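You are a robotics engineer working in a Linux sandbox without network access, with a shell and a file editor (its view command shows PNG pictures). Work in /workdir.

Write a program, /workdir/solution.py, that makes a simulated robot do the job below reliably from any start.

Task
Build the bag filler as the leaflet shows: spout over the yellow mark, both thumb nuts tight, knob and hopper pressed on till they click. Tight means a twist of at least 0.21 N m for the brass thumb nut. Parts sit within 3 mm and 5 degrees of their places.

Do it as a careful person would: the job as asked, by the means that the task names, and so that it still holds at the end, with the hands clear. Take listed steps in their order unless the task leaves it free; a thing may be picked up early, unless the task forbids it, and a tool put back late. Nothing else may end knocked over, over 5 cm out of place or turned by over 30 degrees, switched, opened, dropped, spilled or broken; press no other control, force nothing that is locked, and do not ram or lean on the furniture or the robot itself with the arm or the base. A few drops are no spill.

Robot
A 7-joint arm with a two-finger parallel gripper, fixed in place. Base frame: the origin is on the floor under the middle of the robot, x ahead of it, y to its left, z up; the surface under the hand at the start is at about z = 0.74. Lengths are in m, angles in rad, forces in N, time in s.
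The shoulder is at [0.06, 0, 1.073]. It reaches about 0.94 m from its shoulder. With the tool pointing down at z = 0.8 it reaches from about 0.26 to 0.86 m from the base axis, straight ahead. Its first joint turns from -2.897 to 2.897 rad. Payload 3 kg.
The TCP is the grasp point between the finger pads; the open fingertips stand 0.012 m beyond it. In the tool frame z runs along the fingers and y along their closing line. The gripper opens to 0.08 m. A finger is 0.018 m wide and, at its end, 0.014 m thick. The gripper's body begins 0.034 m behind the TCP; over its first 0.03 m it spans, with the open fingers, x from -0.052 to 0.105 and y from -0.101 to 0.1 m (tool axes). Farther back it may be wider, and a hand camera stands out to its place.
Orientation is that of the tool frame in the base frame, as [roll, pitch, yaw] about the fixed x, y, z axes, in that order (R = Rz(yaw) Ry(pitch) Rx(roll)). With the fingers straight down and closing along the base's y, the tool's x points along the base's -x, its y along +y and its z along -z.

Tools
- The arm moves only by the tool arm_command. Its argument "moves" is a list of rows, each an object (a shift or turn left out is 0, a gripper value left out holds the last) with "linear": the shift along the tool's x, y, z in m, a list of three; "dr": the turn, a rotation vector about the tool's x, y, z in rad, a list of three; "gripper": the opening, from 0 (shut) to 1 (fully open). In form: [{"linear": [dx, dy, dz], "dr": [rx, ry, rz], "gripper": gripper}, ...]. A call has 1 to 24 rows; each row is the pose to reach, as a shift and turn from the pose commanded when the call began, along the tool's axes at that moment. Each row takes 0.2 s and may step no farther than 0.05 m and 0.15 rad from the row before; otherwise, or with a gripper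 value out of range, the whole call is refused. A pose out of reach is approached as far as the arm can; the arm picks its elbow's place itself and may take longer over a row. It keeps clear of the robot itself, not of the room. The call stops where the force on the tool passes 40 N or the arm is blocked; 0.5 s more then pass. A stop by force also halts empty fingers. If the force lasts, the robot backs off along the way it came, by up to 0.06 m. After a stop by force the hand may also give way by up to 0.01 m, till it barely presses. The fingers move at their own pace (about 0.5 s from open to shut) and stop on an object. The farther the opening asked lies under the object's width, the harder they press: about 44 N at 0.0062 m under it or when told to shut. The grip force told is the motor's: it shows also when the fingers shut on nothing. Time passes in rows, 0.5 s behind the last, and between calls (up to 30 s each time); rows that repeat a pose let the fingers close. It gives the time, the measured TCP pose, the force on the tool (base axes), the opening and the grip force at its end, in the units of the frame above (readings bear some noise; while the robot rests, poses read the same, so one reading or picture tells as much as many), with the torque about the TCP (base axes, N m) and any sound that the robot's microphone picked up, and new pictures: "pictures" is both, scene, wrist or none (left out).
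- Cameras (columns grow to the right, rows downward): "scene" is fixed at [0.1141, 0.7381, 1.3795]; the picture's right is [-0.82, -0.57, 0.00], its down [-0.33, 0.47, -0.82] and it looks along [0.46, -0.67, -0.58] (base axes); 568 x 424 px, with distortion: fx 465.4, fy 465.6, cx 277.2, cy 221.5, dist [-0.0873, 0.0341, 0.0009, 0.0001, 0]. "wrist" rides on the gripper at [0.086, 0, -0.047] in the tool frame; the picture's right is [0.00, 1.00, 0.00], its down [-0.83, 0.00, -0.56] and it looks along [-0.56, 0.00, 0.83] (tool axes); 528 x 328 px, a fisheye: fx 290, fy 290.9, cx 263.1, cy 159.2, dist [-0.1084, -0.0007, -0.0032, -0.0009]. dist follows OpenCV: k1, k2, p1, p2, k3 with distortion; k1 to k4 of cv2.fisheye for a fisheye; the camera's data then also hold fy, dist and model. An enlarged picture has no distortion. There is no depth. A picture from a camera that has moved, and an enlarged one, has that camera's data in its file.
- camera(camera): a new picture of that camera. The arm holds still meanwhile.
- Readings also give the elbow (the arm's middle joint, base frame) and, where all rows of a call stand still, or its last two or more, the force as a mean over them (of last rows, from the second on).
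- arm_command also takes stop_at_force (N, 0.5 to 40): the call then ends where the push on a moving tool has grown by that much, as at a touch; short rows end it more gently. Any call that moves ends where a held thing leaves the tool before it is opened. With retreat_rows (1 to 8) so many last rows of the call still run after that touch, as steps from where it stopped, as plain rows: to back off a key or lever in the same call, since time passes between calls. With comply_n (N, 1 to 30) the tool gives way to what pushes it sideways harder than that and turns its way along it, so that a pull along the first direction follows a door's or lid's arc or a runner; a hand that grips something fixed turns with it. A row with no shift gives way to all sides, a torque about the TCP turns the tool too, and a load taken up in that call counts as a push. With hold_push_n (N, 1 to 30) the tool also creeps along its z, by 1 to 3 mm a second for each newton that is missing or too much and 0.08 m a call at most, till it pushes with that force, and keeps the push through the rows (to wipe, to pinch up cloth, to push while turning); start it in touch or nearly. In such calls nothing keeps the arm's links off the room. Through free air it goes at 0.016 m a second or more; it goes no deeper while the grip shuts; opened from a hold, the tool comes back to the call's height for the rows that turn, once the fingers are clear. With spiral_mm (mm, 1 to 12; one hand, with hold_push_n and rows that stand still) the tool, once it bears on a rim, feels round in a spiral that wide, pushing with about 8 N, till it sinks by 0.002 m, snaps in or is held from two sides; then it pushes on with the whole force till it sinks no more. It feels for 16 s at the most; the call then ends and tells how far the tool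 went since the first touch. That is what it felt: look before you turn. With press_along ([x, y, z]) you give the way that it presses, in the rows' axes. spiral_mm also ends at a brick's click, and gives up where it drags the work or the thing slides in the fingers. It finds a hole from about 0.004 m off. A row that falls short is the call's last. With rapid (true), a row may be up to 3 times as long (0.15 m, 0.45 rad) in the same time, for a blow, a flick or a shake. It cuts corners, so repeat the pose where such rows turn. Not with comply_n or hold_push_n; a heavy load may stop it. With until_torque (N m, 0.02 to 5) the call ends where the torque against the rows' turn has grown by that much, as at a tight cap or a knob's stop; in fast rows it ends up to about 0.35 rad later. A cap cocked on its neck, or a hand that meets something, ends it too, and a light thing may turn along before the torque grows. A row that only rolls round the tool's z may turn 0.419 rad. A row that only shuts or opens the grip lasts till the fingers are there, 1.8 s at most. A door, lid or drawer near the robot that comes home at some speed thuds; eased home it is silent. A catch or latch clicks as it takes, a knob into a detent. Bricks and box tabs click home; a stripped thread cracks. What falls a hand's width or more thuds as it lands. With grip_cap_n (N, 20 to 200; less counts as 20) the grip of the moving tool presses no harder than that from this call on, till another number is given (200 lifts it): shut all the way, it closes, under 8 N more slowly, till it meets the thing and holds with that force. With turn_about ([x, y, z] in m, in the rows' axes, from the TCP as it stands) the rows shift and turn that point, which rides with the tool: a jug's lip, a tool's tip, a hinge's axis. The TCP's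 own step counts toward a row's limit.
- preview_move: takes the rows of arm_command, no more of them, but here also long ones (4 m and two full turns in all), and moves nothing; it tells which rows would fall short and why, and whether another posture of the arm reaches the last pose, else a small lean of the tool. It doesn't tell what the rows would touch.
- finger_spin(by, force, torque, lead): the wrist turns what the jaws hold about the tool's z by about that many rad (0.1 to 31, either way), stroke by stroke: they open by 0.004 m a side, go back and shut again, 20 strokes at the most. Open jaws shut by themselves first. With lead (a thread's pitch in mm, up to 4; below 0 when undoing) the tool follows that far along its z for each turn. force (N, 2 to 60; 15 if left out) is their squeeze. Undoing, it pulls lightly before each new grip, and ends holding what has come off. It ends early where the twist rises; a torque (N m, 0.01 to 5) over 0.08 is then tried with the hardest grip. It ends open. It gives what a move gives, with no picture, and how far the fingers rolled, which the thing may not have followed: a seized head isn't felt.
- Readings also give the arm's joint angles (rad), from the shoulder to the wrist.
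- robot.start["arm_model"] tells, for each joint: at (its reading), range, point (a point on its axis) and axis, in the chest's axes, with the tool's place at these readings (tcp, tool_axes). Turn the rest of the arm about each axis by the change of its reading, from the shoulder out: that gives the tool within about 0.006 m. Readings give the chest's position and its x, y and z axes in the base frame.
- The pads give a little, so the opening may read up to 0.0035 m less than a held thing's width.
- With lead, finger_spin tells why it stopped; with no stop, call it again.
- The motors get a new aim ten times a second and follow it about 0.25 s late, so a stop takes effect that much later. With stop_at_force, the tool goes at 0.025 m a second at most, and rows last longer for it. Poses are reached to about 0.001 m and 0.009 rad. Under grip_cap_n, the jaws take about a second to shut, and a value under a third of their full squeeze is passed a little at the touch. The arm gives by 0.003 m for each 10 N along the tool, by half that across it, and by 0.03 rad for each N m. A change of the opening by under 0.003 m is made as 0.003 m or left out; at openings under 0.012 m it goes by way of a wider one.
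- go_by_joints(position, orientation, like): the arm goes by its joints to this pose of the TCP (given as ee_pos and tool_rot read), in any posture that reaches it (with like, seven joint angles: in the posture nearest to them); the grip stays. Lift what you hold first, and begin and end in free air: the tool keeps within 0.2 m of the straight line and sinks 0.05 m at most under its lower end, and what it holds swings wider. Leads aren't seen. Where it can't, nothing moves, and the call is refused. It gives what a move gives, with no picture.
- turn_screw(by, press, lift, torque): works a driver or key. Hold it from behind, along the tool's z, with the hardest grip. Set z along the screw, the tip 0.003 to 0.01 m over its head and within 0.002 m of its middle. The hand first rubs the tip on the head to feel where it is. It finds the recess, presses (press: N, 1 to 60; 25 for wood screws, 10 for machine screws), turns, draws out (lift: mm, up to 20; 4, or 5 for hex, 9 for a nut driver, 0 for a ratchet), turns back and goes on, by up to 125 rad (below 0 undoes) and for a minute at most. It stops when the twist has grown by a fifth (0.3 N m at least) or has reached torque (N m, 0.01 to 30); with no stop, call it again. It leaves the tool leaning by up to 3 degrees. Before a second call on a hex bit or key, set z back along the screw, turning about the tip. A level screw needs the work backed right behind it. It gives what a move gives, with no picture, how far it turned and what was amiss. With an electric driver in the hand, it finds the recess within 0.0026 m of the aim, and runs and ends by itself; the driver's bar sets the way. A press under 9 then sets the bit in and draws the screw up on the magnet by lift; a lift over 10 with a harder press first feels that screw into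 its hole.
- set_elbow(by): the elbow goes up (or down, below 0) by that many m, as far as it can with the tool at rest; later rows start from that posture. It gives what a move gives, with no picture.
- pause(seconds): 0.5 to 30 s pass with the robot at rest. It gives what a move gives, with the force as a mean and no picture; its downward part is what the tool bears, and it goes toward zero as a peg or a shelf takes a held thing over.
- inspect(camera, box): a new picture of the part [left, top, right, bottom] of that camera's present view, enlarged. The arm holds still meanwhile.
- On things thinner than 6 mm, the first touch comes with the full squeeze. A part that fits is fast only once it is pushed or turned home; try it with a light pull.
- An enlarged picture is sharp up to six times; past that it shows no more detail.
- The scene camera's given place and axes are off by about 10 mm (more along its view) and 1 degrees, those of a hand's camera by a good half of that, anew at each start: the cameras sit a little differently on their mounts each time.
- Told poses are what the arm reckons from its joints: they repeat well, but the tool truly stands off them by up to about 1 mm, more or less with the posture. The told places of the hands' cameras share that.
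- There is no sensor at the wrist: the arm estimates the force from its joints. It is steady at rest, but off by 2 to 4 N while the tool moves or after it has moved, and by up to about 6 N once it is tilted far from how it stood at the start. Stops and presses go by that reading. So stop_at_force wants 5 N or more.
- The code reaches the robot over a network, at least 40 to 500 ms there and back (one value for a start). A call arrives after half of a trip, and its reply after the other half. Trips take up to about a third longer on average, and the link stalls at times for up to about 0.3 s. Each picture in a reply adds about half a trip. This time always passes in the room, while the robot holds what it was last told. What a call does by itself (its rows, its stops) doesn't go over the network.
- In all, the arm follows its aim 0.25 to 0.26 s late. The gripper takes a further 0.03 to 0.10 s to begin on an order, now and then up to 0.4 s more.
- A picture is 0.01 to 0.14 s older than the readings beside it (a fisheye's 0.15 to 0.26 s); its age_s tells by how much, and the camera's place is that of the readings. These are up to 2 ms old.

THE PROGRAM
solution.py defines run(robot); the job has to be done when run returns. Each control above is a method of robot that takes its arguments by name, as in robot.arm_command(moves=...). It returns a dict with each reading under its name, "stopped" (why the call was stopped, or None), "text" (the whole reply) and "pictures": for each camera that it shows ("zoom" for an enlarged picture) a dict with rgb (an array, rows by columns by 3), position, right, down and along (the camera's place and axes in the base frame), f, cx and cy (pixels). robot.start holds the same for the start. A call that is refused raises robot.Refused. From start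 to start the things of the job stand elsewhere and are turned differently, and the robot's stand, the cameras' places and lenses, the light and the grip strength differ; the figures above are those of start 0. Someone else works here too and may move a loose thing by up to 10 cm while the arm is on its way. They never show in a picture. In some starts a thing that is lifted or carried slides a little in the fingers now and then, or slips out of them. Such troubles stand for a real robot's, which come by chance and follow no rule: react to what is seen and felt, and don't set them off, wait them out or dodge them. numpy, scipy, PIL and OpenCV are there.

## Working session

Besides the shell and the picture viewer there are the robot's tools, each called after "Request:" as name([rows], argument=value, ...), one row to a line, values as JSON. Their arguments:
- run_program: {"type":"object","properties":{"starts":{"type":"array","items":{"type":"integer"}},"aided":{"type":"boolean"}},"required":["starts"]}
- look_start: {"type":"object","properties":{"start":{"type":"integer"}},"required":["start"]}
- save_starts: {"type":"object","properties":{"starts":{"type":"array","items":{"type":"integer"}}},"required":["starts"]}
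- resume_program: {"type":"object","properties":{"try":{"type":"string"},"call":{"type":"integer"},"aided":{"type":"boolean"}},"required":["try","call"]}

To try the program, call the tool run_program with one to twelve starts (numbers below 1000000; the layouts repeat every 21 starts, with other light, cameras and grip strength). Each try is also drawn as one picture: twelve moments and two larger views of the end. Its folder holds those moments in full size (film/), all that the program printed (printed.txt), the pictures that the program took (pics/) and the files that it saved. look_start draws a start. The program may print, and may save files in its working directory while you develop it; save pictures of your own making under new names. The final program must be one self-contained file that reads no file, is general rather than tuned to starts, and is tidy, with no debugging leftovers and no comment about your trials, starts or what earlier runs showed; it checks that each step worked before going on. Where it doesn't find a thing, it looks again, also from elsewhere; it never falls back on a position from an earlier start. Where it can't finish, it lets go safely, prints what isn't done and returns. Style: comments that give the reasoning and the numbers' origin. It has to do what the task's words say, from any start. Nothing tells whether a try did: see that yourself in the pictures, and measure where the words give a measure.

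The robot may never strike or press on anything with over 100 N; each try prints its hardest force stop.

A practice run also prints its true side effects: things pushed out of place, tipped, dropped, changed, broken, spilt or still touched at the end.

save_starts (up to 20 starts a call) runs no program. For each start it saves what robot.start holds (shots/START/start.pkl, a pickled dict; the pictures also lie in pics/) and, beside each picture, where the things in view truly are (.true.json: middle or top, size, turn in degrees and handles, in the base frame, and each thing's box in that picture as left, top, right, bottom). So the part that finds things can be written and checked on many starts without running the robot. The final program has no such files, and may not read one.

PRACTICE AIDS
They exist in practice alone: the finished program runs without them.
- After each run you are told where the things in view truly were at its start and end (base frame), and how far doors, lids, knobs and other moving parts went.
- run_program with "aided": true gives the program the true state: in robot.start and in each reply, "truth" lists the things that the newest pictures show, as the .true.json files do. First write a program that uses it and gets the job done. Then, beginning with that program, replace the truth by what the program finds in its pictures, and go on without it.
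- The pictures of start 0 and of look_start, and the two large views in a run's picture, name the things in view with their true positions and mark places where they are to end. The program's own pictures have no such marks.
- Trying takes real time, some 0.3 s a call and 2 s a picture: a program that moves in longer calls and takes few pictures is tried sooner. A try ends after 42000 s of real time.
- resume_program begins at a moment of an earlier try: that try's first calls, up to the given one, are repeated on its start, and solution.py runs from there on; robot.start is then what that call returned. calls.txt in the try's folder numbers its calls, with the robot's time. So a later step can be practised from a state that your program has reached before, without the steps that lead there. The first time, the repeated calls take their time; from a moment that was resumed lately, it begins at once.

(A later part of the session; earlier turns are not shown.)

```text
     > 277 arm_command out of reach, approached as far as the arm can: row 4 (row 4: joint 1 at its end (1 is at the shoulder); short by 0.006 m and 0.017 rad)
     > 278 arm_command out of reach, approached as far as the arm can: row 2 (row 2: joint 1 at its end (1 is at the shoulder); short by 0.012 m and 0.017 rad)
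Trouble with the short sleeve: the arm was stopped on its way.
     > 281 arm_command out of reach, approached as far as the arm can: row 2 (row 2: joint 1 at its end (1 is at the shoulder); short by 0.031 m and 0.052 rad)
     > 282 arm_command out of reach, approached as far as the arm can: row 2 (row 2: joint 1 at its end (1 is at the shoulder); short by 0.031 m and 0.052 rad)
     > 283 arm_command out of reach, approached as far as the arm can: row 3 (row 3: joint 1 at its end (1 is at the shoulder); short by 0.029 m and 0.052 rad)
Trouble with the short sleeve: the arm was stopped on its way.
     > 286 arm_command out of reach, approached as far as the arm can: row 2 (row 2: joint 1 at its end (1 is at the shoulder); short by 0.012 m and 0.017 rad)
     > 287 arm_command out of reach, approached as far as the arm can: row 2 (row 2: joint 1 at its end (1 is at the shoulder); short by 0.017 m and 0.035 rad)
     > 288 arm_command out of reach, approached as far as the arm can: row 2 (row 2: joint 1 at its end (1 is at the shoulder); short by 0.019 m and 0.035 rad)
Trouble with the short sleeve: the arm was stopped on its way.
     > 291 arm_command out of reach, approached as far as the arm can: row 2 (row 2: joint 1 at its end (1 is at the shoulder); short by 0.034 m and 0.052 rad)
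     > 292 arm_command out of reach, approached as far as the arm can: row 2 (row 2: joint 1 at its end (1 is at the shoulder); short by 0.035 m and 0.052 rad)
     > 293 arm_command out of reach, approached as far as the arm can: row 2 (row 2: joint 1 at its end (1 is at the shoulder); short by 0.035 m and 0.052 rad)
Trouble with the short sleeve: the arm was stopped on its way.
Not done: short sleeve, slide, top plate, nut, nut, knob, hopper, lid.
END real 1989

start 35: the program ran to its end; ended at 462 s after 211 calls; force stops 0; side effects: none; picture: runs/014_start35/film.png
truly, at the start (base frame, m): filler base middle [0.398, 0.559, 0.827], turned -44.0 degrees; long sleeve middle [0.445, 0.737, 0.795], turned 141.0 degrees; short sleeve middle [0.175, 0.757, 0.764], turned 4.0 degrees; long sleeve middle [0.585, 0.624, 0.795], turned 141.0 degrees; short sleeve middle [0.658, 0.521, 0.753], turned 63.0 degrees; white slide bed middle [0.305, 0.74, 0.748], turned 49.0 degrees; steel spout middle [0.579, 0.473, 0.76], turned -171.0 degrees; green portion slide middle [0.441, 0.31, 0.756], turned -15.0 degrees; grey top plate middle [0.207, 0.759, 0.745], turned 46.0 degrees; green hopper lid middle [0.661, 0.257, 0.756], turned 128.0 degrees; brass thumb nut middle [0.349, 0.421, 0.748], turned 67.0 degrees; brass thumb nut middle [0.413, 0.668, 0.748], turned 144.0 degrees; red slide knob middle [0.514, 0.566, 0.756], turned -49.0 degrees; hopper middle [0.763, 0.476, 0.779], turned 63.0 degrees
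truly, at the end (base frame, m): green portion slide middle [0.441, 0.31, 0.756], turned -15.0 degrees; green hopper lid middle [0.661, 0.257, 0.756], turned 128.0 degrees; hopper middle [0.763, 0.476, 0.779], turned 63.0 degrees
VEY call 54 sim 88 cpu 59 real 473 [8.6 0.7 -15.6 5.7 0.6 6.8] top[207.7 757.1 745] sli[441.6 308.1 756] hop[763.3 474.2 779] lid[661.2 254.9 756] spo[765.5 658.6 760.5] nut[349.6 418.9 748] nut[1021.1 -110.5 756] kno[986.8 -70.7 753.4] lon[445.6 735.7 795.5] lon[585.6 622.5 795.5] sho[658.7 518.9 753.5] sho[175.5 755.1 763.5] bas[397.8 557.5 828]
LONG SLEEVE call 54 sim 88 cpu 59 real 473
Trouble with the long sleeve: there is no way to grip the long sleeve.
SURVEY call 91 sim 172 cpu 122 real 704 [8.6 0.7 -15.6 5.7 0.6 6.8] top[207.7 756.8 745] sli[441.8 308.9 756] hop[763.3 473.7 779] lid[661.5 254.9 756] spo[959.3 351.5 760.5] nut[349.1 419.7 748] nut[1018.1 -112 756] kno[515.3 564 755.9] lon[585.6 622.4 795.5] lon[1042.8 445.3 750] sho[659.3 518.7 753.5] sho[175.9 755 763.5] bas[397.8 557.5 828]
LONG SLEEVE call 91 sim 172 cpu 122 real 704
Trouble with the long sleeve: there is no way to grip the long sleeve.
SURVEY call 128 sim 257 cpu 179 real 929 [8.6 0.7 -15.6 5.7 0.6 6.8] bed[330.1 765.5 748] top[207.9 757.8 745] sli[441.8 308.2 756] hop[763.4 473.7 779] lid[661.8 254.8 756] spo[641.8 834.9 768.5] nut[349.6 419 748] nut[1028.6 -112.5 748] kno[1074.9 -154.4 755.9] lon[604.3 683.9 750] lon[533.7 754.5 750] sho[659.4 519 753.5] sho[175.9 755.9 763.5] bas[397.8 557.5 828]
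LONG SLEEVE call 128 sim 257 cpu 179 real 929
Trouble with the long sleeve: there is no way to grip the long sleeve.
SURVEY call 169 sim 344 cpu 221 real 1133 [8.6 0.7 -15.6 5.7 0.6 6.8] bed[329.5 764.3 748] top[207.8 757 745] sli[441.7 308.9 756] hop[763.8 474.1 779] lid[661.4 254.6 756] spo[755.4 641.8 768.5] nut[349 419.6 748] nut[413.5 666.4 748] kno[515.4 564.3 755.9] lon[675.8 612.8 750] lon[1042.7 444.5 750] sho[659.4 518.9 753.5] sho[176 755.2 763.5] bas[397.8 557.5 828]
LONG SLEEVE call 169 sim 344 cpu 221 real 1133
Trouble with the long sleeve: there is no way to grip the long sleeve.
SURVEY call 210 sim 431 cpu 259 real 1362 [8.6 0.7 -15.6 5.7 0.6 6.8] top[208 757.3 745] sli[441.6 307.9 756] hop[763.1 474.1 779] lid[661.3 254.8 756] spo[706 589 760.5] nut[349.5 418.8 748] nut[1029.8 -112.3 748] kno[981.6 -68.5 753.4] lon[1043.3 445.8 750] lon[578.6 703.8 758] sho[658.8 519 753.5] sho[176 755.3 763.5] bas[397.8 557.5 828]
LONG SLEEVE call 210 sim 431 cpu 259 real 1362
Trouble with the long sleeve: there is no way to grip the long sleeve.
Not done: long sleeve, long sleeve, bed, spout, short sleeve, short sleeve, slide, top plate, nut, nut, knob, hopper, lid.
END real 1464

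start 39: the program ran to its end; ended at 751 s after 335 calls; force stops 0; side effects: none; picture: runs/014_start39/film.png
truly, at the start (base frame, m): filler base middle [0.541, 0.267, 0.827], turned -94.0 degrees; long sleeve middle [0.78, 0.358, 0.795], turned 88.0 degrees; short sleeve middle [0.689, 0.203, 0.753], turned 81.0 degrees; long sleeve middle [0.772, 0.178, 0.795], turned 88.0 degrees; short sleeve middle [0.755, 0.104, 0.753], turned -2.0 degrees; white slide bed middle [0.62, 0.467, 0.748], turned 3.0 degrees; steel spout middle [0.702, 0.103, 0.76], turned 16.0 degrees; green portion slide middle [0.569, 0.054, 0.756], turned -3.0 degrees; grey top plate middle [0.57, 0.564, 0.745], turned 8.0 degrees; green hopper lid middle [0.697, -0.084, 0.756], turned -91.0 degrees; brass thumb nut middle [0.788, 0.419, 0.748], turned -9.0 degrees; brass thumb nut middle [0.652, 0.276, 0.748], turned 41.0 degrees; red slide knob middle [0.694, 0.037, 0.756], turned 147.0 degrees; hopper middle [0.862, -0.047, 0.779], turned -117.0 degrees; grinding cone middle [0.655, -0.205, 0.783], turned -90.0 degrees; wooden mill drawer middle [0.596, -0.305, 0.762], turned -90.0 degrees
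truly, at the end (base frame, m): filler base middle [0.541, 0.268, 0.827], turned -94.0 degrees; long sleeve middle [0.548, 0.367, 0.802], turned 155.0 degrees; short sleeve middle [0.689, 0.203, 0.753], turned 81.0 degrees; long sleeve middle [0.533, 0.168, 0.802], turned 92.0 degrees; short sleeve middle [0.755, 0.104, 0.753], turned -2.0 degrees; white slide bed middle [0.541, 0.267, 0.857], turned -94.0 degrees; steel spout middle [0.544, 0.308, 0.837], turned 25.0 degrees; green portion slide middle [0.569, 0.054, 0.756], turned -3.0 degrees; grey top plate middle [0.57, 0.564, 0.745], turned 8.0 degrees; green hopper lid middle [0.697, -0.084, 0.756], turned -91.0 degrees; brass thumb nut middle [0.788, 0.419, 0.748], turned -9.0 degrees; brass thumb nut middle [0.652, 0.276, 0.748], turned 41.0 degrees; red slide knob middle [0.694, 0.037, 0.756], turned 147.0 degrees; hopper middle [0.479, -0.13, 0.779], turned -150.0 degrees; red mill body middle [0.621, -0.47, 0.832], turned -90.0 degrees; iron crank middle [0.62, -0.635, 0.751], turned -90.0 degrees
   check [-0.2 0.7 -0.0 0.0 -0.0 -0.0] 0.538 #31
   caught [3.0 1.7 -0.9 34.2 -89.1 -0.0] 0.616 #32
Trouble with the spout: there is no way to grip the spout.
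SURVEY call 196 sim 411 cpu 128 real 1342 [-0.4 1.3 -0.7 -0.4 5.6 -6.4] top[570 564.3 745] sli[569 54.3 756] hop[861.8 -46.4 779] lid[696.6 -83.6 756] spo[909.4 -49.7 767.8] nut[788.2 419.4 748] nut[652.1 275.9 748] kno[694.7 37.5 755.9] sho[688.8 203.7 753.5] sho[754.8 104.1 753.5] bas[540.8 267.9 828] lon[548.4 367.6 801.5] lon[533.3 168.2 801.5] bed[540.7 267.8 857]
SPOUT call 196 sim 411 cpu 128 real 1342
   aside hopper [480.3 -130.0 740.0] [-0.0 -0.0 -0.0] 0.00185 #32
   hover [0.3 0.1 -0.0] 0.976 0.74 #33
   grip 3.4 25.8 [0.1 1.2 2.1] [-0.3 -0.2 -0.2 -1.6 5.0 1.6] #33
   first [-0.3 0.9 0.6 -0.0 -2.3 -0.0] 0.902 #34
   slide [0.0 -0.0 0.1 -0.0 0.8 0.0] 0.959 False #37
   plan 3.21 [-30.0 -30.0] 19.4 713 [0.0 0.0 42.0] 0 #37
   hover [5.0 -6.2 -0.0] 0.188 0.748 #38
Trouble with the spout: the spout is not where it was seen.
SURVEY call 254 sim 541 cpu 167 real 1847 [-0.4 1.3 -0.7 -0.4 5.6 -6.4] top[569.9 564.2 745] sli[568.7 54.2 756] hop[479.2 -129.5 779] lid[696.6 -83.5 756] nut[787.7 419.6 748] nut[652.1 276.2 748] kno[694.4 37.7 755.9] sho[754.9 104.4 753.5] sho[688.8 203.8 753.5] bas[540.8 267.9 828] lon[548.4 367.6 801.5] lon[533.3 168.2 801.5] bed[540.7 267.8 857]
SPOUT call 254 sim 541 cpu 167 real 1847
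Trouble with the spout: no spout is to be seen.
SURVEY call 294 sim 635 cpu 197 real 2117 [-0.4 1.3 -0.7 -0.4 5.6 -6.4] top[570 563.9 745] sli[568.9 54.4 756] hop[479.3 -129.2 779] lid[696.5 -83.6 756] spo[988.2 312.4 760.5] nut[652 276.1 748] nut[788.1 419.7 748] kno[694.5 37.8 755.9] sho[754.7 104.1 753.5] sho[689 203.9 753.5] bas[540.8 267.9 828] lon[548.4 367.6 801.5] lon[533.3 168.2 801.5] bed[540.7 267.8 857]
SPOUT call 294 sim 635 cpu 197 real 2117
Trouble with the spout: there is no way to grip the spout.
SURVEY call 334 sim 726 cpu 225 real 2307 [-0.4 1.3 -0.7 -0.4 5.6 -6.4] top[570.2 564.1 745] sli[568.5 54.1 756] hop[479.2 -129.5 779] lid[696.6 -83.5 756] spo[1020.1 421.7 760.5] nut[788.1 419.6 748] nut[651.8 276.1 748] kno[694.4 37.8 755.9] sho[688.8 203.8 753.5] sho[754.4 104.2 753.5] bas[540.8 267.9 828] lon[548.4 367.6 801.5] lon[533.3 168.2 801.5] bed[540.7 267.8 857]
SPOUT call 334 sim 726 cpu 225 real 2307
Trouble with the spout: there is no way to grip the spout.
Not done: spout, short sleeve, short sleeve, slide, top plate, nut, nut, knob, hopper, lid.
END real 2353

start 33: the program ran to its end; ended at 519 s after 242 calls; force stops 0; side effects: none; picture: runs/014_start33/film.png
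truly, at the start (base frame, m): filler base middle [0.575, 0.305, 0.827], turned -90.0 degrees; long sleeve middle [0.777, 0.458, 0.795], turned 85.0 degrees; short sleeve middle [0.761, 0.421, 0.761], turned 12.0 degrees; long sleeve middle [0.76, 0.279, 0.795], turned 85.0 degrees; short sleeve middle [0.656, 0.637, 0.763], turned 176.0 degrees; white slide bed middle [0.499, 0.499, 0.748], turned 12.0 degrees; steel spout middle [0.631, -0.014, 0.76], turned 103.0 degrees; green portion slide middle [0.614, 0.111, 0.756], turned 180.0 degrees; grey top plate middle [0.584, 0.612, 0.745], turned 6.0 degrees; green hopper lid middle [0.417, 0.049, 0.756], turned -86.0 degrees; brass thumb nut middle [0.699, 0.437, 0.748], turned -148.0 degrees; brass thumb nut middle [0.683, 0.335, 0.748], turned 38.0 degrees; red slide knob middle [0.456, 0.241, 0.756], turned -179.0 degrees; hopper middle [0.852, 0.024, 0.779], turned 109.0 degrees; grinding cone middle [0.655, -0.155, 0.783], turned -90.0 degrees
truly, at the end (base frame, m): filler base middle [0.575, 0.305, 0.827], turned -90.0 degrees; long sleeve middle [0.576, 0.405, 0.801], turned 144.0 degrees; short sleeve middle [0.761, 0.421, 0.761], turned 12.0 degrees; long sleeve middle [0.597, 0.319, 0.763], turned 106.0 degrees; short sleeve middle [0.656, 0.637, 0.763], turned 176.0 degrees; white slide bed middle [0.499, 0.499, 0.748], turned 12.0 degrees; steel spout middle [0.631, -0.014, 0.76], turned 103.0 degrees; green portion slide middle [0.614, 0.111, 0.756], turned 180.0 degrees; grey top plate middle [0.584, 0.612, 0.745], turned 6.0 degrees; green hopper lid middle [0.417, 0.049, 0.756], turned -86.0 degrees; brass thumb nut middle [0.699, 0.437, 0.748], turned -148.0 degrees; brass thumb nut middle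 [0.683, 0.335, 0.748], turned 38.0 degrees; red slide knob middle [0.456, 0.241, 0.756], turned -179.0 degrees; hopper middle [0.852, 0.024, 0.779], turned 109.0 degrees; leaflet middle [0.913, 0.358, 0.873], turned -90.0 degrees; peg board middle [0.768, 0.369, 0.755], turned -95.0 degrees
n 3.08 [0.0 0.0] 36 666 [-0.0 0.0 93.0] 0 #6
   hover [-0.7 1.4 -0.0] 0.845 0.748 #7
   grip 18.1 48.6 [-0.8 -0.9 0.1] [0.2 -0.9 0.6 1.6 2.0 -3.4] #7
   first [-0.1 0.0 0.0 -0.0 0.0 -0.0] 0.787 #8
   host [-0.2 0.3 -0.0 -0.0 -0.0 1.9] 0.867 #9
     > 94 arm_command heard: thud | stopped in row 5: the held thing left the tool; the commanded pose is now the measured one
Trouble with the long sleeve: the long sleeve slipped out of the fingers.
SURVEY call 130 sim 259 cpu 122 real 933 [3.1 -0.8 7.5 1.0 -2.7 9.0] bed[500 495.9 748] top[586.6 608.9 745] sli[613.8 108.9 756] hop[851.9 21.1 779] lid[416.8 47.3 756] spo[631.2 -16.6 759.8] nut[684.1 331.9 748] nut[700 433.3 748] kno[456.4 238.2 755.9] lon[958.4 -224.3 750] sho[762.2 418.1 761.5] sho[658.3 633.8 763.5] bas[575.3 303.2 828] lon[575.7 403.2 801.5]
LONG SLEEVE call 130 sim 259 cpu 122 real 933
Trouble with the long sleeve: there is no way to grip the long sleeve.
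SURVEY call 166 sim 345 cpu 158 real 1130 [3.1 -0.8 7.5 1.0 -2.7 9.0] bed[500 496.4 748] top[586.5 609.2 745] sli[613.8 108.9 756] hop[852 21.3 779] lid[416.9 47.3 756] spo[630.6 -16.5 759.8] nut[684.3 332.1 748] nut[700.3 434.1 748] kno[456.6 238.3 755.9] sho[762.3 418.8 761.5] sho[657.9 634 763.5] bas[575.3 303.2 828] lon[575.7 403.2 801.5]
LONG SLEEVE call 166 sim 345 cpu 158 real 1130
Trouble with the long sleeve: no long sleeve is to be seen.
SURVEY call 206 sim 435 cpu 192 real 1328 [3.1 -0.8 7.5 1.0 -2.7 9.0] bed[500 495.8 748] top[586.1 608.1 745] sli[613.6 108.8 756] hop[852.7 21.2 779] lid[416.8 47.4 756] spo[631 -16.6 759.8] nut[699.7 433.1 748] nut[684.3 331.9 748] kno[456.6 238.2 755.9] sho[762.3 417.8 761.5] sho[657.8 633.2 763.5] bas[575.3 303.2 828] lon[575.7 403.2 801.5]
LONG SLEEVE call 206 sim 435 cpu 192 real 1328
Trouble with the long sleeve: no long sleeve is to be seen.
     > 239 arm_command out of reach, approached as far as the arm can: row 5 (row 5: joint 1 at its end (1 is at the shoulder); short by 0.013 m and 0.017 rad)
     > 240 arm_command out of reach, approached as far as the arm can: row 4 (row 4: joint 1 at its end (1 is at the shoulder); short by 0.03 m and 0.035 rad)
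     > 241 arm_command out of reach, approached as far as the arm can: row 1 (row 1: joint 1 at its end (1 is at the shoulder); short by 0.03 m and 0.052 rad)
Trouble with the long sleeve: the arm was stopped on its way.
Not done: long sleeve, bed, spout, short sleeve, short sleeve, slide, top plate, nut, nut, knob, hopper, lid.
END real 1649

start 24: the program ran to its end; ended at 1787 s after 773 calls; force stops 1, the hardest at 40 N; side effects: none; picture: runs/014_start24/film.png
truly, at the start (base frame, m): filler base middle [0.511, -0.156, 0.827], turned 145.0 degrees; long sleeve middle [0.757, -0.3, 0.795], turned 48.0 degrees; short sleeve middle [0.771, -0.198, 0.753], turned -102.0 degrees; long sleeve middle [0.637, -0.435, 0.795], turned 48.0 degrees; short sleeve middle [0.716, -0.33, 0.761], turned 78.0 degrees; white slide bed middle [0.658, -0.054, 0.748], turned -54.0 degrees; steel spout middle [0.538, -0.339, 0.76], turned 145.0 degrees; green portion slide middle [0.355, -0.396, 0.756], turned -52.0 degrees; grey top plate middle [0.83, -0.057, 0.745], turned -44.0 degrees; green hopper lid middle [0.189, -0.485, 0.756], turned -51.0 degrees; brass thumb nut middle [0.584, -0.388, 0.748], turned 26.0 degrees; brass thumb nut middle [0.653, -0.263, 0.748], turned 130.0 degrees; red slide knob middle [0.31, -0.538, 0.756], turned 146.0 degrees; hopper middle [0.447, -0.534, 0.779], turned 27.0 degrees; peg board middle [0.697, -0.368, 0.755], turned -132.0 degrees
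truly, at the end (base frame, m): filler base middle [0.511, -0.157, 0.827], turned 145.0 degrees; long sleeve middle [0.593, -0.214, 0.801], turned 76.0 degrees; short sleeve middle [0.43, -0.099, 0.872], turned -125.0 degrees; long sleeve middle [0.429, -0.099, 0.801], turned 134.0 degrees; white slide bed middle [0.511, -0.156, 0.857], turned 145.0 degrees; steel spout middle [0.544, -0.179, 0.837], turned 85.0 degrees; green portion slide middle [0.522, -0.144, 0.875], turned 145.0 degrees; grey top plate middle [0.512, -0.157, 0.891], turned -35.0 degrees; green hopper lid middle [0.512, -0.156, 0.973], turned 5.0 degrees; brass thumb nut middle [0.429, -0.099, 0.904], turned 17.0 degrees; brass thumb nut middle [0.593, -0.214, 0.904], turned -15.0 degrees; red slide knob middle [0.517, -0.107, 0.893], turned 172.0 degrees; hopper middle [0.512, -0.157, 0.925], turned 50.0 degrees
.74 #87
   grip 25.4 46.9 [-2.0 0.9 -0.6] [0.5 -0.4 0.4 -0.4 0.0 -2.0] #87
   first [0.2 0.0 -0.7 0.0 0.6 -0.0] 0.575 #88
   host [-1.1 -0.4 0.0 0.0 -0.0 6.5] 0.706 #89
   slide [1.1 -0.4 -0.5 0.0 -14.6 0.0] 0.846 True #92
   slide [-0.0 -0.0 0.0 -0.0 -0.1 -0.0] 0.769 False #95
     > 649 arm_command stopped in row 3: FORCE
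   down [1.4 0.0 -0.3] [0.1 2.0 0.8] #95
   check [-0.7 -0.2 -0.0 -0.0 0.0 -0.0] 0.839 #96
   press [0.6 0.4 -0.6] [-0.7 1.9 10.3] #96
     > 661 arm_command heard: snap
   press [0.9 1.0 -1.5] [-3.2 4.2 17.0] #96
HOPPER call 662 sim 1563 cpu 274 real 5139
   plan 0.000445 [-0.0 0.0] 0 540 [0.0 43.5 73.0] 0 #96
   hover [0.1 -0.3 0.0] 0.958 0.74 #97
   grip 2.9 28.2 [-0.3 1.9 -1.4] [-0.1 0.6 -0.3 0.6 2.0 -0.4] #97
   first [-0.0 0.6 0.2 -0.0 -2.1 -0.0] 0.89 #98
   host [-0.2 -0.7 -0.0 -0.0 -0.0 2.3] 0.896 #99
   slide [-0.1 -0.1 -0.1 -0.0 -0.0 -0.0] 0.85 False #102
   down [0.2 -0.3 0.2] [1.5 -1.0 -1.0] #102
   check [0.2 0.6 -0.0 0.0 -0.0 0.0] 0.728 #103
   press [0.5 -0.1 -0.7] [-0.9 2.2 9.8] #103
   press [0.9 -0.2 -1.0] [-3.0 3.4 17.9] #103
     > 695 arm_command heard: snap
   press [0.4 0.2 -2.1] [-8.2 1.5 25.0] #103
LID call 696 sim 1630 cpu 278 real 5331
   plan 9.14e-06 [-0.0 0.0] 0 426 [0.0 0.0 27.0] 0 #103
   hover [-0.2 -0.1 0.0] 0.624 0.74 #104
     > 705 arm_command stops so far: 1, the hardest at 40 N | stopped in row 1: the force on the tool passed its limit at 40 N (the readings are from after the stop); the commanded pose is now the measured one
   grip 32.2 1.3 [-0.3 1.3 -0.9] [0.4 -0.1 -0.1 3.6 -2.0 2.0] #104
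Trouble with the lid: what the fingers felt was not the lid.
SURVEY call 747 sim 1730 cpu 291 real 5534 [-4.9 -1.0 2.6 3.7 5.3 5.4] lid[190.2 -485.6 756] bas[512.8 -156.9 828] lon[594.3 -214.8 801.5] lon[431.3 -99 801.5] bed[512.9 -156.9 857] spo[545.8 -180.2 838.3] sho[594.3 -214.8 872.5] sho[431.3 -99 872.5] sli[523.1 -143.1 875] top[513 -156.8 891] nut[594.3 -214.8 904] nut[431.3 -99 904] kno[517.3 -107.2 892.9] hop[512.9 -156.7 926]
LID call 747 sim 1730 cpu 291 real 5534
   plan 9.12e-06 [-0.0 0.0] 0 426 [0.0 0.0 27.0] 0 #104
   hover [-0.2 0.0 0.0] 0.575 0.74 #105
   grip 22.3 46.6 [0.1 0.9 0.1] [0.5 0.3 -0.3 3.6 -7.0 2.0] #105
   first [0.4 0.3 -0.5 -0.0 0.3 0.0] 0.806 #106
   host [1.2 -1.1 -0.0 0.0 -0.0 0.0] 0.626 #107
   slide [0.1 -0.3 -0.4 -0.0 0.1 0.0] 0.704 False #110
   down [0.2 0.1 -1.2] [-1.3 0.0 -0.9] #110
   check [-0.4 0.2 0.0 -0.0 -0.0 0.0] 0.707 #111
The bag filler is built.
END real 5721

start 28: the program ran to its end; ended at 985 s after 486 calls; force stops 0; side effects: none; picture: runs/014_start28/film.png
truly, at the start (base frame, m): filler base middle [0.574, 0.105, 0.827], turned -92.0 degrees; long sleeve middle [0.751, 0.184, 0.795], turned 98.0 degrees; short sleeve middle [0.629, 0.432, 0.764], turned -71.0 degrees; long sleeve middle [0.777, 0.006, 0.795], turned 98.0 degrees; short sleeve middle [0.467, 0.016, 0.753], turned 18.0 degrees; white slide bed middle [0.553, 0.308, 0.748], turned 174.0 degrees; steel spout middle [0.671, 0.004, 0.76], turned 110.0 degrees; green portion slide middle [0.527, -0.085, 0.756], turned 3.0 degrees; grey top plate middle [0.61, 0.416, 0.745], turned 8.0 degrees; green hopper lid middle [0.516, -0.225, 0.756], turned 12.0 degrees; brass thumb nut middle [0.743, 0.33, 0.748],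 turned -13.0 degrees; brass thumb nut middle [0.692, 0.203, 0.748], turned -176.0 degrees; red slide knob middle [0.756, -0.084, 0.756], turned 156.0 degrees; hopper middle [0.739, -0.21, 0.779], turned -45.0 degrees; wooden mill drawer middle [0.596, -0.455, 0.762], turned -90.0 degrees; grinding cone middle [0.655, -0.355, 0.783], turned -90.0 degrees
truly, at the end (base frame, m): filler base middle [0.574, 0.106, 0.827], turned -91.0 degrees; long sleeve middle [0.576, 0.206, 0.801], turned 104.0 degrees; white slide bed middle [0.574, 0.106, 0.857], turned -91.0 degrees; steel spout middle [0.575, 0.146, 0.837], turned 29.0 degrees; green portion slide middle [0.558, 0.108, 0.875], turned -91.0 degrees; grey top plate middle [0.573, 0.107, 0.891], turned 89.0 degrees; green hopper lid middle [0.573, 0.106, 0.973], turned 56.0 degrees; brass thumb nut middle [0.571, 0.006, 0.904], turned -75.0 degrees; brass thumb nut middle [0.576, 0.206, 0.904], turned 47.0 degrees; red slide knob middle [0.53, 0.082, 0.893], turned 105.0 degrees; hopper middle [0.573, 0.107, 0.925], turned -17.0 degrees; peg board middle [0.764, 0.095, 0.755], turned -82.0 degrees
.7 -0.2] 29.4 [0.6 -2.2 -0.9] -0.1 #73
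     > 374 arm_command stopped in row 9: the torque grew by the amount asked; the commanded pose is now the measured one
   stroke 9 [0.6 0.4 -0.3] 28.7 [1.4 -0.3 0.0] 0.23 #73
     > 379 arm_command stopped in row 7: the torque grew by the amount asked; the commanded pose is now the measured one
   stroke 10 [0.1 0.1 0.2] 28.8 [-0.1 -0.8 0.2] 0.04 #73
     > 382 arm_command stopped in row 8: the torque grew by the amount asked; the commanded pose is now the measured one
     > 385 arm_command stopped in row 10: the torque grew by the amount asked; the commanded pose is now the measured one
   check [0.1 -0.5 -0.0 -0.0 -0.0 0.0] 0.76 #74
KNOB call 389 sim 816 cpu 114 real 3614
   plan 0.899 [-10.0 -10.0] 0 603 [-0.0 0.0 23.0] 0 #74
   hover [0.6 1.2 0.0] 0.633 0.74 #75
   grip 25.3 41.3 [-0.4 -0.7 -0.5] [0.2 -0.8 -0.3 -0.6 5.5 -7.1] #75
   first [0.2 -0.2 0.5 0.0 -0.1 -0.0] 0.76 #76
   host [0.4 -1.6 0.0 0.0 0.0 -20.4] 0.518 #77
   slide [1.9 0.2 -1.0 0.0 -74.5 -0.0] 0.92 True #80
   slide [-0.2 0.0 -0.3 0.0 -0.2 0.0] 0.92 False #83
     > 412 arm_command stopped in row 3: FORCE
   down [0.2 -0.3 0.9] [-2.1 -1.2 3.7] #83
   check [0.3 0.6 0.0 -0.0 -0.0 -0.0] 0.871 #84
   press [0.4 -0.0 -1.0] [-4.9 -2.9 14.9] #84
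     > 424 arm_command heard: snap
   press [0.8 0.1 -2.2] [-8.1 -5.1 23.1] #84
HOPPER call 425 sim 879 cpu 121 real 3782
   plan 1.42e-05 [-0.0 0.0] 0 593 [0.0 43.5 73.0] 0 #84
   hover [0.6 0.7 -0.0] 0.923 0.74 #85
   grip 3 25.6 [0.5 -1.2 1.4] [-0.1 -0.3 -0.7 3.6 -2.0 5.0] #85
   first [0.2 0.3 0.9 -0.0 -0.5 0.0] 0.903 #86
   host [-0.5 -0.8 -0.0 -0.0 -0.0 -0.6] 0.969 #87
   slide [0.1 -0.2 0.1 -0.0 1.3 0.0] 0.825 False #90
   down [0.1 0.1 0.4] [-0.1 -0.8 1.2] #90
   check [1.0 -0.1 -0.0 0.0 -0.0 0.0] 0.504 #91
   check [-0.6 1.0 -0.0 0.0 -0.0 -0.0] 0.653 #92
   press [-0.2 0.1 -1.1] [-2.6 -2.5 11.6] #92
   press [-0.1 -0.0 -1.2] [-4.0 -2.1 20.0] #92
     > 460 arm_command heard: snap
   press [-0.3 -0.2 -2.0] [-8.9 -3.9 26.3] #92
LID call 461 sim 942 cpu 125 real 3948
   plan 9.84e-05 [-0.0 0.0] 0 431 [-0.0 0.0 27.0] 0 #92
   hover [0.9 0.5 0.0] 0.774 0.74 #93
   grip 22.9 41.4 [-0.5 -1.1 -1.2] [-0.1 0.4 0.4 1.6 -2.0 -3.8] #93
   first [0.1 -0.0 -0.1 -0.0 -0.3 0.0] 0.741 #94
   host [-0.5 -0.2 -0.0 0.0 0.0 0.0] 0.588 #95
   slide [0.1 -0.7 -0.3 -0.0 0.7 -0.0] 0.73 False #98
   down [0.1 0.4 -0.5] [-0.5 -2.3 -1.0] #98
   check [0.7 -0.3 -0.0 -0.0 -0.0 0.0] 0.647 #99
The bag filler is built.
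END real 4034

start 37: the program ran to its end; ended at 330 s after 160 calls; force stops 0; side effects: none; picture: runs/014_start37/film.png
truly, at the start (base frame, m): filler base middle [0.238, 0.475, 0.827], turned -122.0 degrees; long sleeve middle [0.41, 0.75, 0.795], turned 135.0 degrees; short sleeve middle [0.483, 0.593, 0.753], turned -159.0 degrees; long sleeve middle [0.536, 0.622, 0.795], turned 135.0 degrees; short sleeve middle [0.51, 0.377, 0.753], turned -31.0 degrees; white slide bed middle [0.254, 0.752, 0.748], turned -131.0 degrees; steel spout middle [0.497, 0.525, 0.76], turned 119.0 degrees; green portion slide middle [0.396, 0.423, 0.756], turned 39.0 degrees; grey top plate middle [0.199, 0.827, 0.745], turned 47.0 degrees; green hopper lid middle [0.439, 0.268, 0.756], turned -96.0 degrees; brass thumb nut middle [0.273, 0.675, 0.748], turned 48.0 degrees; brass thumb nut middle [0.433, 0.613, 0.748], turned 150.0 degrees; red slide knob middle [0.34, 0.71, 0.756], turned 117.0 degrees; hopper middle [0.587, 0.471, 0.779], turned 111.0 degrees
truly, at the end (base frame, m): filler base middle [0.238, 0.475, 0.827], turned -122.0 degrees; long sleeve middle [0.41, 0.75, 0.795], turned 134.0 degrees; short sleeve middle [0.483, 0.593, 0.753], turned -159.0 degrees; long sleeve middle [0.29, 0.559, 0.801], turned 142.0 degrees; short sleeve middle [0.51, 0.377, 0.753], turned -31.0 degrees; white slide bed middle [0.254, 0.752, 0.748], turned -131.0 degrees; steel spout middle [0.497, 0.525, 0.76], turned 119.0 degrees; green portion slide middle [0.396, 0.423, 0.756], turned 39.0 degrees; grey top plate middle [0.199, 0.827, 0.745], turned 47.0 degrees; green hopper lid middle [0.439, 0.268, 0.756], turned -96.0 degrees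; brass thumb nut middle [0.273, 0.675, 0.748], turned 48.0 degrees; brass thumb nut middle [0.433, 0.613, 0.748], turned 150.0 degrees; red slide knob middle [0.34, 0.71, 0.756], turned 117.0 degrees; hopper middle [0.587, 0.471, 0.779], turned 111.0 degrees; grinding cone middle [0.714, 0.283, 0.783], turned -45.0 degrees; brass bush middle [0.803, 0.301, 0.745], turned 135.0 degrees
#5
   check [0.1 0.1 -0.0 -0.0 -0.0 -0.0] 0.691 #6
LONG SLEEVE call 79 sim 168 cpu 61 real 650
   plan 3.96 [-10.0 -10.0] 35.9 714 [-0.0 -0.0 93.0] 0 #6
   hover [-1.0 -3.2 -0.0] 0.476 0.74 #7
Trouble with the long sleeve: the long sleeve is not where it was seen.
SURVEY call 119 sim 238 cpu 111 real 853 [2.4 -0.7 20.8 10.5 2.5 2.3] bed[252.1 752 748] top[196.8 827.7 745] sli[395 422.4 756] hop[586.1 471 779] lid[437.3 267.6 756] spo[495.5 525.2 759.8] nut[430.9 613.2 748] nut[271.9 674.5 748] kno[338.7 710.6 755.9] lon[967.8 448.1 750] sho[508.3 376.6 753.5] sho[481.2 593.5 753.5] bas[236.8 474.5 828] lon[289.7 559.4 801.5]
LONG SLEEVE call 119 sim 238 cpu 111 real 853
Trouble with the long sleeve: there is no way to grip the long sleeve.
     > 147 arm_command out of reach, approached as far as the arm can: row 3 (row 3: joint 1 at its end (1 is at the shoulder); short by 0.029 m and 0.035 rad)
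     > 148 arm_command out of reach, approached as far as the arm can: row 4 (row 4: joint 1 at its end (1 is at the shoulder); short by 0.012 m and 0.017 rad)
     > 149 arm_command out of reach, approached as far as the arm can: row 3 (row 3: joint 1 at its end (1 is at the shoulder); short by 0.024 m and 0.035 rad)
Trouble with the long sleeve: the arm was stopped on its way.
     > 152 arm_command out of reach, approached as far as the arm can: row 2 (row 2: joint 1 at its end (1 is at the shoulder); short by 0.021 m and 0.035 rad)
     > 153 arm_command out of reach, approached as far as the arm can: row 2 (row 2: joint 1 at its end (1 is at the shoulder); short by 0.034 m and 0.052 rad)
     > 154 arm_command out of reach, approached as far as the arm can: row 2 (row 2: joint 1 at its end (1 is at the shoulder); short by 0.019 m and 0.035 rad)
Trouble with the long sleeve: the arm was stopped on its way.
     > 157 arm_command out of reach, approached as far as the arm can: row 2 (row 2: joint 1 at its end (1 is at the shoulder); short by 0.019 m and 0.035 rad)
     > 158 arm_command out of reach, approached as far as the arm can: row 2 (row 2: joint 1 at its end (1 is at the shoulder); short by 0.029 m and 0.052 rad)
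     > 159 arm_command out of reach, approached as far as the arm can: row 2 (row 2: joint 1 at its end (1 is at the shoulder); short by 0.019 m and 0.035 rad)
Trouble with the long sleeve: the arm was stopped on its way.
Not done: long sleeve, bed, spout, short sleeve, short sleeve, slide, top plate, nut, nut, knob, hopper, lid.
END real 1033

start 27: the program ran to its end; ended at 628 s after 312 calls; force stops 0; side effects: none; picture: runs/014_start27/film.png
truly, at the start (base frame, m): filler base middle [0.575, 0.305, 0.827], turned -90.0 degrees; long sleeve middle [0.77, 0.42, 0.795], turned 91.0 degrees; short sleeve middle [0.635, 0.665, 0.753], turned -2.0 degrees; long sleeve middle [0.774, 0.24, 0.795], turned 91.0 degrees; short sleeve middle [0.705, 0.185, 0.753], turned -179.0 degrees; white slide bed middle [0.606, 0.523, 0.748], turned -8.0 degrees; steel spout middle [0.681, 0.292, 0.76], turned -127.0 degrees; green portion slide middle [0.525, 0.093, 0.756], turned 4.0 degrees; grey top plate middle [0.679, 0.619, 0.745], turned 4.0 degrees; green hopper lid middle [0.54, -0.067, 0.756], turned -129.0 degrees; brass thumb nut middle [0.441, 0.312, 0.748], turned 70.0 degrees; brass thumb nut middle [0.71, 0.132, 0.748], turned -128.0 degrees; red slide knob middle [0.477, 0.425, 0.756], turned -147.0 degrees; hopper middle [0.772, 0.015, 0.779], turned 10.0 degrees
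truly, at the end (base frame, m): filler base middle [0.575, 0.305, 0.827], turned -90.0 degrees; long sleeve middle [0.575, 0.404, 0.801], turned 134.0 degrees; short sleeve middle [0.635, 0.665, 0.753], turned -2.0 degrees; long sleeve middle [0.576, 0.205, 0.802], turned 108.0 degrees; short sleeve middle [0.705, 0.185, 0.753], turned -179.0 degrees; white slide bed middle [0.575, 0.305, 0.857], turned -90.0 degrees; steel spout middle [0.575, 0.345, 0.837], turned 60.0 degrees; green portion slide middle [0.525, 0.093, 0.756], turned 4.0 degrees; grey top plate middle [0.679, 0.619, 0.745], turned 4.0 degrees; green hopper lid middle [0.54, -0.067, 0.756], turned -129.0 degrees; brass thumb nut middle [0.441, 0.312, 0.748], turned 70.0 degrees; brass thumb nut middle [0.71, 0.132, 0.748], turned -128.0 degrees; red slide knob middle [0.477, 0.425, 0.756], turned -147.0 degrees; hopper middle [0.772, 0.015, 0.779], turned 10.0 degrees; peg board middle [0.772, 0.33, 0.755], turned -89.0 degrees; leaflet middle [0.912, 0.318, 0.873], turned -90.0 degrees
#22
   first [-0.1 -0.0 0.4 0.0 -0.3 -0.0] 0.852 #23
   host [-0.5 -0.0 -0.0 0.0 -0.0 -1.4] 0.913 #24
   slide [0.3 -0.4 -0.2 0.0 -2.5 -0.0] 0.902 False #27
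   down [0.1 0.2 20.8] [-1.3 0.8 1.2] #27
   check [-0.1 -0.3 -0.0 -0.0 -0.0 0.0] 0.457 #28
   check [-0.4 0.4 0.0 0.0 -0.0 0.0] 0.515 #29
   caught [0.6 1.4 -3.1 41.0 -25.9 -0.0] 0.674 #30
Trouble with the spout: there is no way to grip the spout.
SURVEY call 231 sim 468 cpu 171 real 1454 [-0.2 -1.2 -1.0 -0.6 4.3 -3.6] top[678.6 617.8 745] sli[524.9 92.5 756] hop[771.4 14.6 779] lid[539 -67.2 756] spo[1002.8 403.8 760.5] nut[710.2 131.5 748] nut[440.8 310.2 748] kno[477.1 423.8 755.9] sho[704.6 183.6 753.5] sho[635.1 664.5 753.5] bas[574.9 304.2 828] lon[574.7 404.2 801.5] lon[575.2 204.2 801.5] bed[574.9 304.4 857]
SPOUT call 231 sim 468 cpu 171 real 1454
Trouble with the spout: there is no way to grip the spout.
SURVEY call 271 sim 546 cpu 200 real 1769 [-0.2 -1.2 -1.0 -0.6 4.3 -3.6] top[679.2 618.1 745] sli[525.4 92.5 756] hop[771.7 14.4 779] lid[539.2 -67.5 756] nut[710.5 131.5 748] nut[441.5 310.5 748] kno[477.1 423.6 755.9] sho[704.9 183.8 753.5] sho[635.1 664 753.5] bas[574.9 304.2 828] lon[574.7 404.2 801.5] lon[575.2 204.2 801.5] bed[574.9 304.4 857]
SPOUT call 271 sim 546 cpu 200 real 1769
Trouble with the spout: no spout is to be seen.
     > 304 arm_command out of reach, approached as far as the arm can: row 5 (row 5: joint 1 at its end (1 is at the shoulder); short by 0.012 m and 0.017 rad)
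     > 305 arm_command out of reach, approached as far as the arm can: row 4 (row 4: joint 1 at its end (1 is at the shoulder); short by 0.028 m and 0.035 rad)
     > 306 arm_command out of reach, approached as far as the arm can: row 1 (row 1: joint 1 at its end (1 is at the shoulder); short by 0.03 m and 0.035 rad)
Trouble with the spout: the arm was stopped on its way.
     > 309 arm_command out of reach, approached as far as the arm can: row 2 (row 2: joint 1 at its end (1 is at the shoulder); short by 0.026 m and 0.035 rad)
     > 310 arm_command out of reach, approached as far as the arm can: row 2 (row 2: joint 1 at its end (1 is at the shoulder); short by 0.025 m and 0.035 rad)
     > 311 arm_command out of reach, approached as far as the arm can: row 3 (row 3: joint 1 at its end (1 is at the shoulder); short by 0.022 m and 0.035 rad)
Trouble with the spout: the arm was stopped on its way.
Not done: spout, short sleeve, short sleeve, slide, top plate, nut, nut, knob, hopper, lid.
END real 2002

start 22: the program ran to its end; ended at 696 s after 310 calls; force stops 0; side effects: none; picture: runs/014_start22/film.png
truly, at the start (base frame, m): filler base middle [0.575, 0.255, 0.827], turned -90.0 degrees; long sleeve middle [0.746, 0.343, 0.795], turned 94.0 degrees; short sleeve middle [0.426, 0.225, 0.753], turned 65.0 degrees; long sleeve middle [0.759, 0.164, 0.795], turned 94.0 degrees; short sleeve middle [0.442, 0.285, 0.753], turned -88.0 degrees; white slide bed middle [0.606, 0.436, 0.748], turned -6.0 degrees; steel spout middle [0.68, -0.124, 0.76], turned -147.0 degrees; green portion slide middle [0.598, 0.057, 0.756], turned 179.0 degrees; grey top plate middle [0.702, 0.566, 0.745], turned -17.0 degrees; green hopper lid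 middle [0.462, -0.095, 0.756], turned -128.0 degrees; brass thumb nut middle [0.672, 0.275, 0.748], turned 73.0 degrees; brass thumb nut middle [0.666, 0.177, 0.748], turned -19.0 degrees; red slide knob middle [0.346, 0.15, 0.756], turned -16.0 degrees; hopper middle [0.748, 0.054, 0.779], turned 170.0 degrees; wooden mill drawer middle [0.596, -0.305, 0.762], turned -90.0 degrees; grinding cone middle [0.655, -0.205, 0.783], turned -90.0 degrees
truly, at the end (base frame, m): filler base middle [0.575, 0.255, 0.827], turned -90.0 degrees; long sleeve middle [0.575, 0.355, 0.801], turned 97.0 degrees; short sleeve middle [0.426, 0.225, 0.753], turned 65.0 degrees; long sleeve middle [0.575, 0.155, 0.801], turned 92.0 degrees; short sleeve middle [0.442, 0.285, 0.753], turned -88.0 degrees; white slide bed middle [0.575, 0.254, 0.857], turned -90.0 degrees; steel spout middle [0.575, 0.295, 0.837], turned -120.0 degrees; green portion slide middle [0.598, 0.057, 0.756], turned 179.0 degrees; grey top plate middle [0.702, 0.566, 0.745], turned -17.0 degrees; green hopper lid middle [0.462, -0.095, 0.756], turned -128.0 degrees; brass thumb nut middle [0.672, 0.275, 0.748], turned 73.0 degrees; brass thumb nut middle [0.666, 0.177, 0.748], turned -19.0 degrees; red slide knob middle [0.346, 0.15, 0.756], turned -16.0 degrees; hopper middle [0.748, 0.054, 0.779], turned 170.0 degrees; leaflet middle [0.913, 0.247, 0.873], turned -90.0 degrees; peg board middle [0.752, 0.254, 0.755], turned -86.0 degrees
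] 0.974 0.74 #24
   grip 39.2 35 [-0.7 0.5 -1.4] [0.1 -0.1 0.3 6.4 7.3 -2.0] #24
   first [0.1 -0.8 0.2 -0.0 1.4 0.0] 0.844 #25
   host [0.5 -0.2 -0.0 -0.0 -0.0 2.1] 0.893 #26
   slide [0.0 0.1 -0.1 -0.0 0.9 0.0] 0.915 False #29
   down [0.3 0.1 20.6] [0.4 -1.0 -1.5] #29
   check [0.2 0.2 -0.0 -0.0 -0.0 -0.0] 0.46 #30
   check [-0.2 0.2 -0.0 0.0 -0.0 0.0] 0.454 #31
   caught [2.5 -2.1 -2.6 -64.0 -75.3 0.0] 0.552 #32
Trouble with the spout: there is no way to grip the spout.
SURVEY call 198 sim 436 cpu 132 real 1339 [4.9 1.5 -12.6 8.4 4.3 -10.1] top[701.6 565.1 745] sli[597.7 55.6 756] hop[747.7 52.9 779] lid[461 -96.1 756] nut[665.6 175.2 748] nut[671.4 273.8 748] kno[346.2 148 755.9] sho[441.3 283.8 753.5] sho[425.8 223.8 753.5] bas[575.1 253.6 828] lon[574.8 353.6 801.5] lon[575.4 153.6 801.5] bed[575 253.3 857]
SPOUT call 198 sim 436 cpu 132 real 1339
Trouble with the spout: no spout is to be seen.
SURVEY call 234 sim 521 cpu 159 real 1681 [4.9 1.5 -12.6 8.4 4.3 -10.1] top[702.2 565.4 745] sli[597.6 55.8 756] hop[747.6 52.9 779] lid[460.7 -95.8 756] spo[928.1 -698.3 768.5] nut[666.3 174.9 748] nut[549.7 -656.7 748] kno[346 148.3 755.9] sho[425.8 224.1 753.5] sho[440.9 284.1 753.5] bas[575.1 253.6 828] lon[574.8 353.6 801.5] lon[575.4 153.6 801.5] bed[575 253.3 857]
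SPOUT call 234 sim 521 cpu 159 real 1681
Trouble with the spout: there is no way to grip the spout.
SURVEY call 274 sim 611 cpu 189 real 1974 [4.9 1.5 -12.6 8.4 4.3 -10.1] top[701.9 565.4 745] sli[597.7 56 756] hop[747.8 53 779] lid[461.2 -95.9 756] spo[1028.2 278.5 760.5] nut[671.5 274.1 748] nut[665.6 175.4 748] kno[346.3 148.1 755.9] sho[441.6 284 753.5] sho[425.9 223.8 753.5] bas[575.1 253.6 828] lon[574.8 353.6 801.5] lon[575.4 153.6 801.5] bed[575 253.3 857]
SPOUT call 274 sim 611 cpu 189 real 1974
Trouble with the spout: there is no way to grip the spout.
     > 307 arm_command out of reach, approached as far as the arm can: row 6 (row 6: joint 1 at its end (1 is at the shoulder); short by 0.005 m and 0.017 rad)
     > 308 arm_command out of reach, approached as far as the arm can: row 3 (row 3: joint 1 at its end (1 is at the shoulder); short by 0.011 m and 0.017 rad)
     > 309 arm_command out of reach, approached as far as the arm can: row 1 (row 1: joint 1 at its end (1 is at the shoulder); short by 0.012 m and 0.017 rad)
Trouble with the spout: the arm was stopped on its way.
Not done: spout, short sleeve, short sleeve, slide, top plate, nut, nut, knob, hopper, lid.
END real 2179

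start 23: the program ran to its end; ended at 490 s after 237 calls; force stops 0; side effects: none; picture: runs/014_start23/film.png
truly, at the start (base frame, m): filler base middle [0.305, 0.481, 0.827], turned -45.0 degrees; long sleeve middle [0.416, 0.701, 0.795], turned 130.0 degrees; short sleeve middle [0.444, 0.477, 0.753], turned 53.0 degrees; long sleeve middle [0.533, 0.564, 0.795], turned 130.0 degrees; short sleeve middle [0.367, 0.628, 0.753], turned 127.0 degrees; white slide bed middle [0.265, 0.687, 0.748], turned 43.0 degrees; steel spout middle [0.49, 0.435, 0.76], turned -47.0 degrees; green portion slide middle [0.538, 0.355, 0.756], turned 52.0 degrees; grey top plate middle [0.184, 0.771, 0.745], turned 65.0 degrees; green hopper lid middle [0.652, 0.273, 0.756], turned -49.0 degrees; brass thumb nut middle [0.654, 0.499, 0.748], turned 144.0 degrees; brass thumb nut middle [0.409, 0.564, 0.748], turned 139.0 degrees; red slide knob middle [0.308, 0.625, 0.756], turned 118.0 degrees; hopper middle [0.738, 0.418, 0.779], turned -172.0 degrees
truly, at the end (base frame, m): filler base middle [0.305, 0.481, 0.827], turned -45.0 degrees; long sleeve middle [0.234, 0.552, 0.801], turned 137.0 degrees; short sleeve middle [0.444, 0.477, 0.753], turned 53.0 degrees; long sleeve middle [0.376, 0.411, 0.801], turned 137.0 degrees; short sleeve middle [0.367, 0.628, 0.753], turned 127.0 degrees; white slide bed middle [0.304, 0.481, 0.857], turned -45.0 degrees; steel spout middle [0.276, 0.51, 0.837], turned -135.0 degrees; green portion slide middle [0.538, 0.355, 0.756], turned 52.0 degrees; grey top plate middle [0.184, 0.771, 0.745], turned 65.0 degrees; green hopper lid middle [0.652, 0.273, 0.756], turned -49.0 degrees; brass thumb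 nut middle [0.654, 0.499, 0.748], turned 144.0 degrees; brass thumb nut middle [0.409, 0.564, 0.748], turned 139.0 degrees; red slide knob middle [0.308, 0.625, 0.756], turned 118.0 degrees; hopper middle [0.738, 0.418, 0.779], turned -172.0 degrees; grinding cone middle [0.75, 0.247, 0.783], turned -45.0 degrees; brass bush middle [0.838, 0.265, 0.745], turned 135.0 degrees
host [0.5 -0.1 -0.0 -0.0 -0.0 -0.8] 0.928 #23
   slide [-0.2 0.2 0.1 -0.0 0.6 0.0] 0.924 False #26
   down [-0.1 -0.4 20.3] [1.0 0.7 -1.1] #26
   check [-0.4 -0.8 0.0 0.0 0.0 -0.0] 0.445 #27
   check [-0.5 0.7 0.0 -0.0 -0.0 -0.0] 0.527 #28
   caught [0.6 -4.6 -1.4 -120.5 -49.3 -0.0] 0.57 #29
Trouble with the spout: there is no way to grip the spout.
SURVEY call 196 sim 403 cpu 124 real 1269 [0.9 1.3 6.8 -6.5 9.9 -8.3] top[185.3 770.1 745] sli[538.4 354.1 756] hop[738.8 417.8 779] lid[652.6 272.1 756] nut[410.1 563.4 748] nut[654.9 497.8 748] kno[308.4 624.9 755.9] sho[368.2 627.6 753.5] sho[444.6 476.6 753.5] bas[305 481.2 828] lon[234 551.6 801.5] lon[376.1 410.9 801.5] bed[305.1 481 857]
SPOUT call 196 sim 403 cpu 124 real 1269
Trouble with the spout: no spout is to be seen.
     > 224 arm_command out of reach, approached as far as the arm can: row 5 (row 5: joint 1 at its end (1 is at the shoulder); short by 0.008 m and 0.017 rad)
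     > 225 arm_command out of reach, approached as far as the arm can: row 3 (row 3: joint 1 at its end (1 is at the shoulder); short by 0.012 m and 0.017 rad)
     > 226 arm_command out of reach, approached as far as the arm can: row 3 (row 3: joint 1 at its end (1 is at the shoulder); short by 0.038 m and 0.035 rad)
Trouble with the spout: the arm was stopped on its way.
     > 229 arm_command out of reach, approached as far as the arm can: row 2 (row 2: joint 1 at its end (1 is at the shoulder); short by 0.03 m and 0.052 rad)
     > 230 arm_command out of reach, approached as far as the arm can: row 2 (row 2: joint 1 at its end (1 is at the shoulder); short by 0.03 m and 0.052 rad)
     > 231 arm_command out of reach, approached as far as the arm can: row 2 (row 2: joint 1 at its end (1 is at the shoulder); short by 0.031 m and 0.052 rad)
Trouble with the spout: the arm was stopped on its way.
     > 234 arm_command out of reach, approached as far as the arm can: row 2 (row 2: joint 1 at its end (1 is at the shoulder); short by 0.007 m and 0.017 rad)
     > 235 arm_command out of reach, approached as far as the arm can: row 2 (row 2: joint 1 at its end (1 is at the shoulder); short by 0.019 m and 0.035 rad)
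     > 236 arm_command out of reach, approached as far as the arm can: row 2 (row 2: joint 1 at its end (1 is at the shoulder); short by 0.012 m and 0.017 rad)
Trouble with the spout: the arm was stopped on its way.
Not done: spout, short sleeve, short sleeve, slide, top plate, nut, nut, knob, hopper, lid.
END real 1593
```

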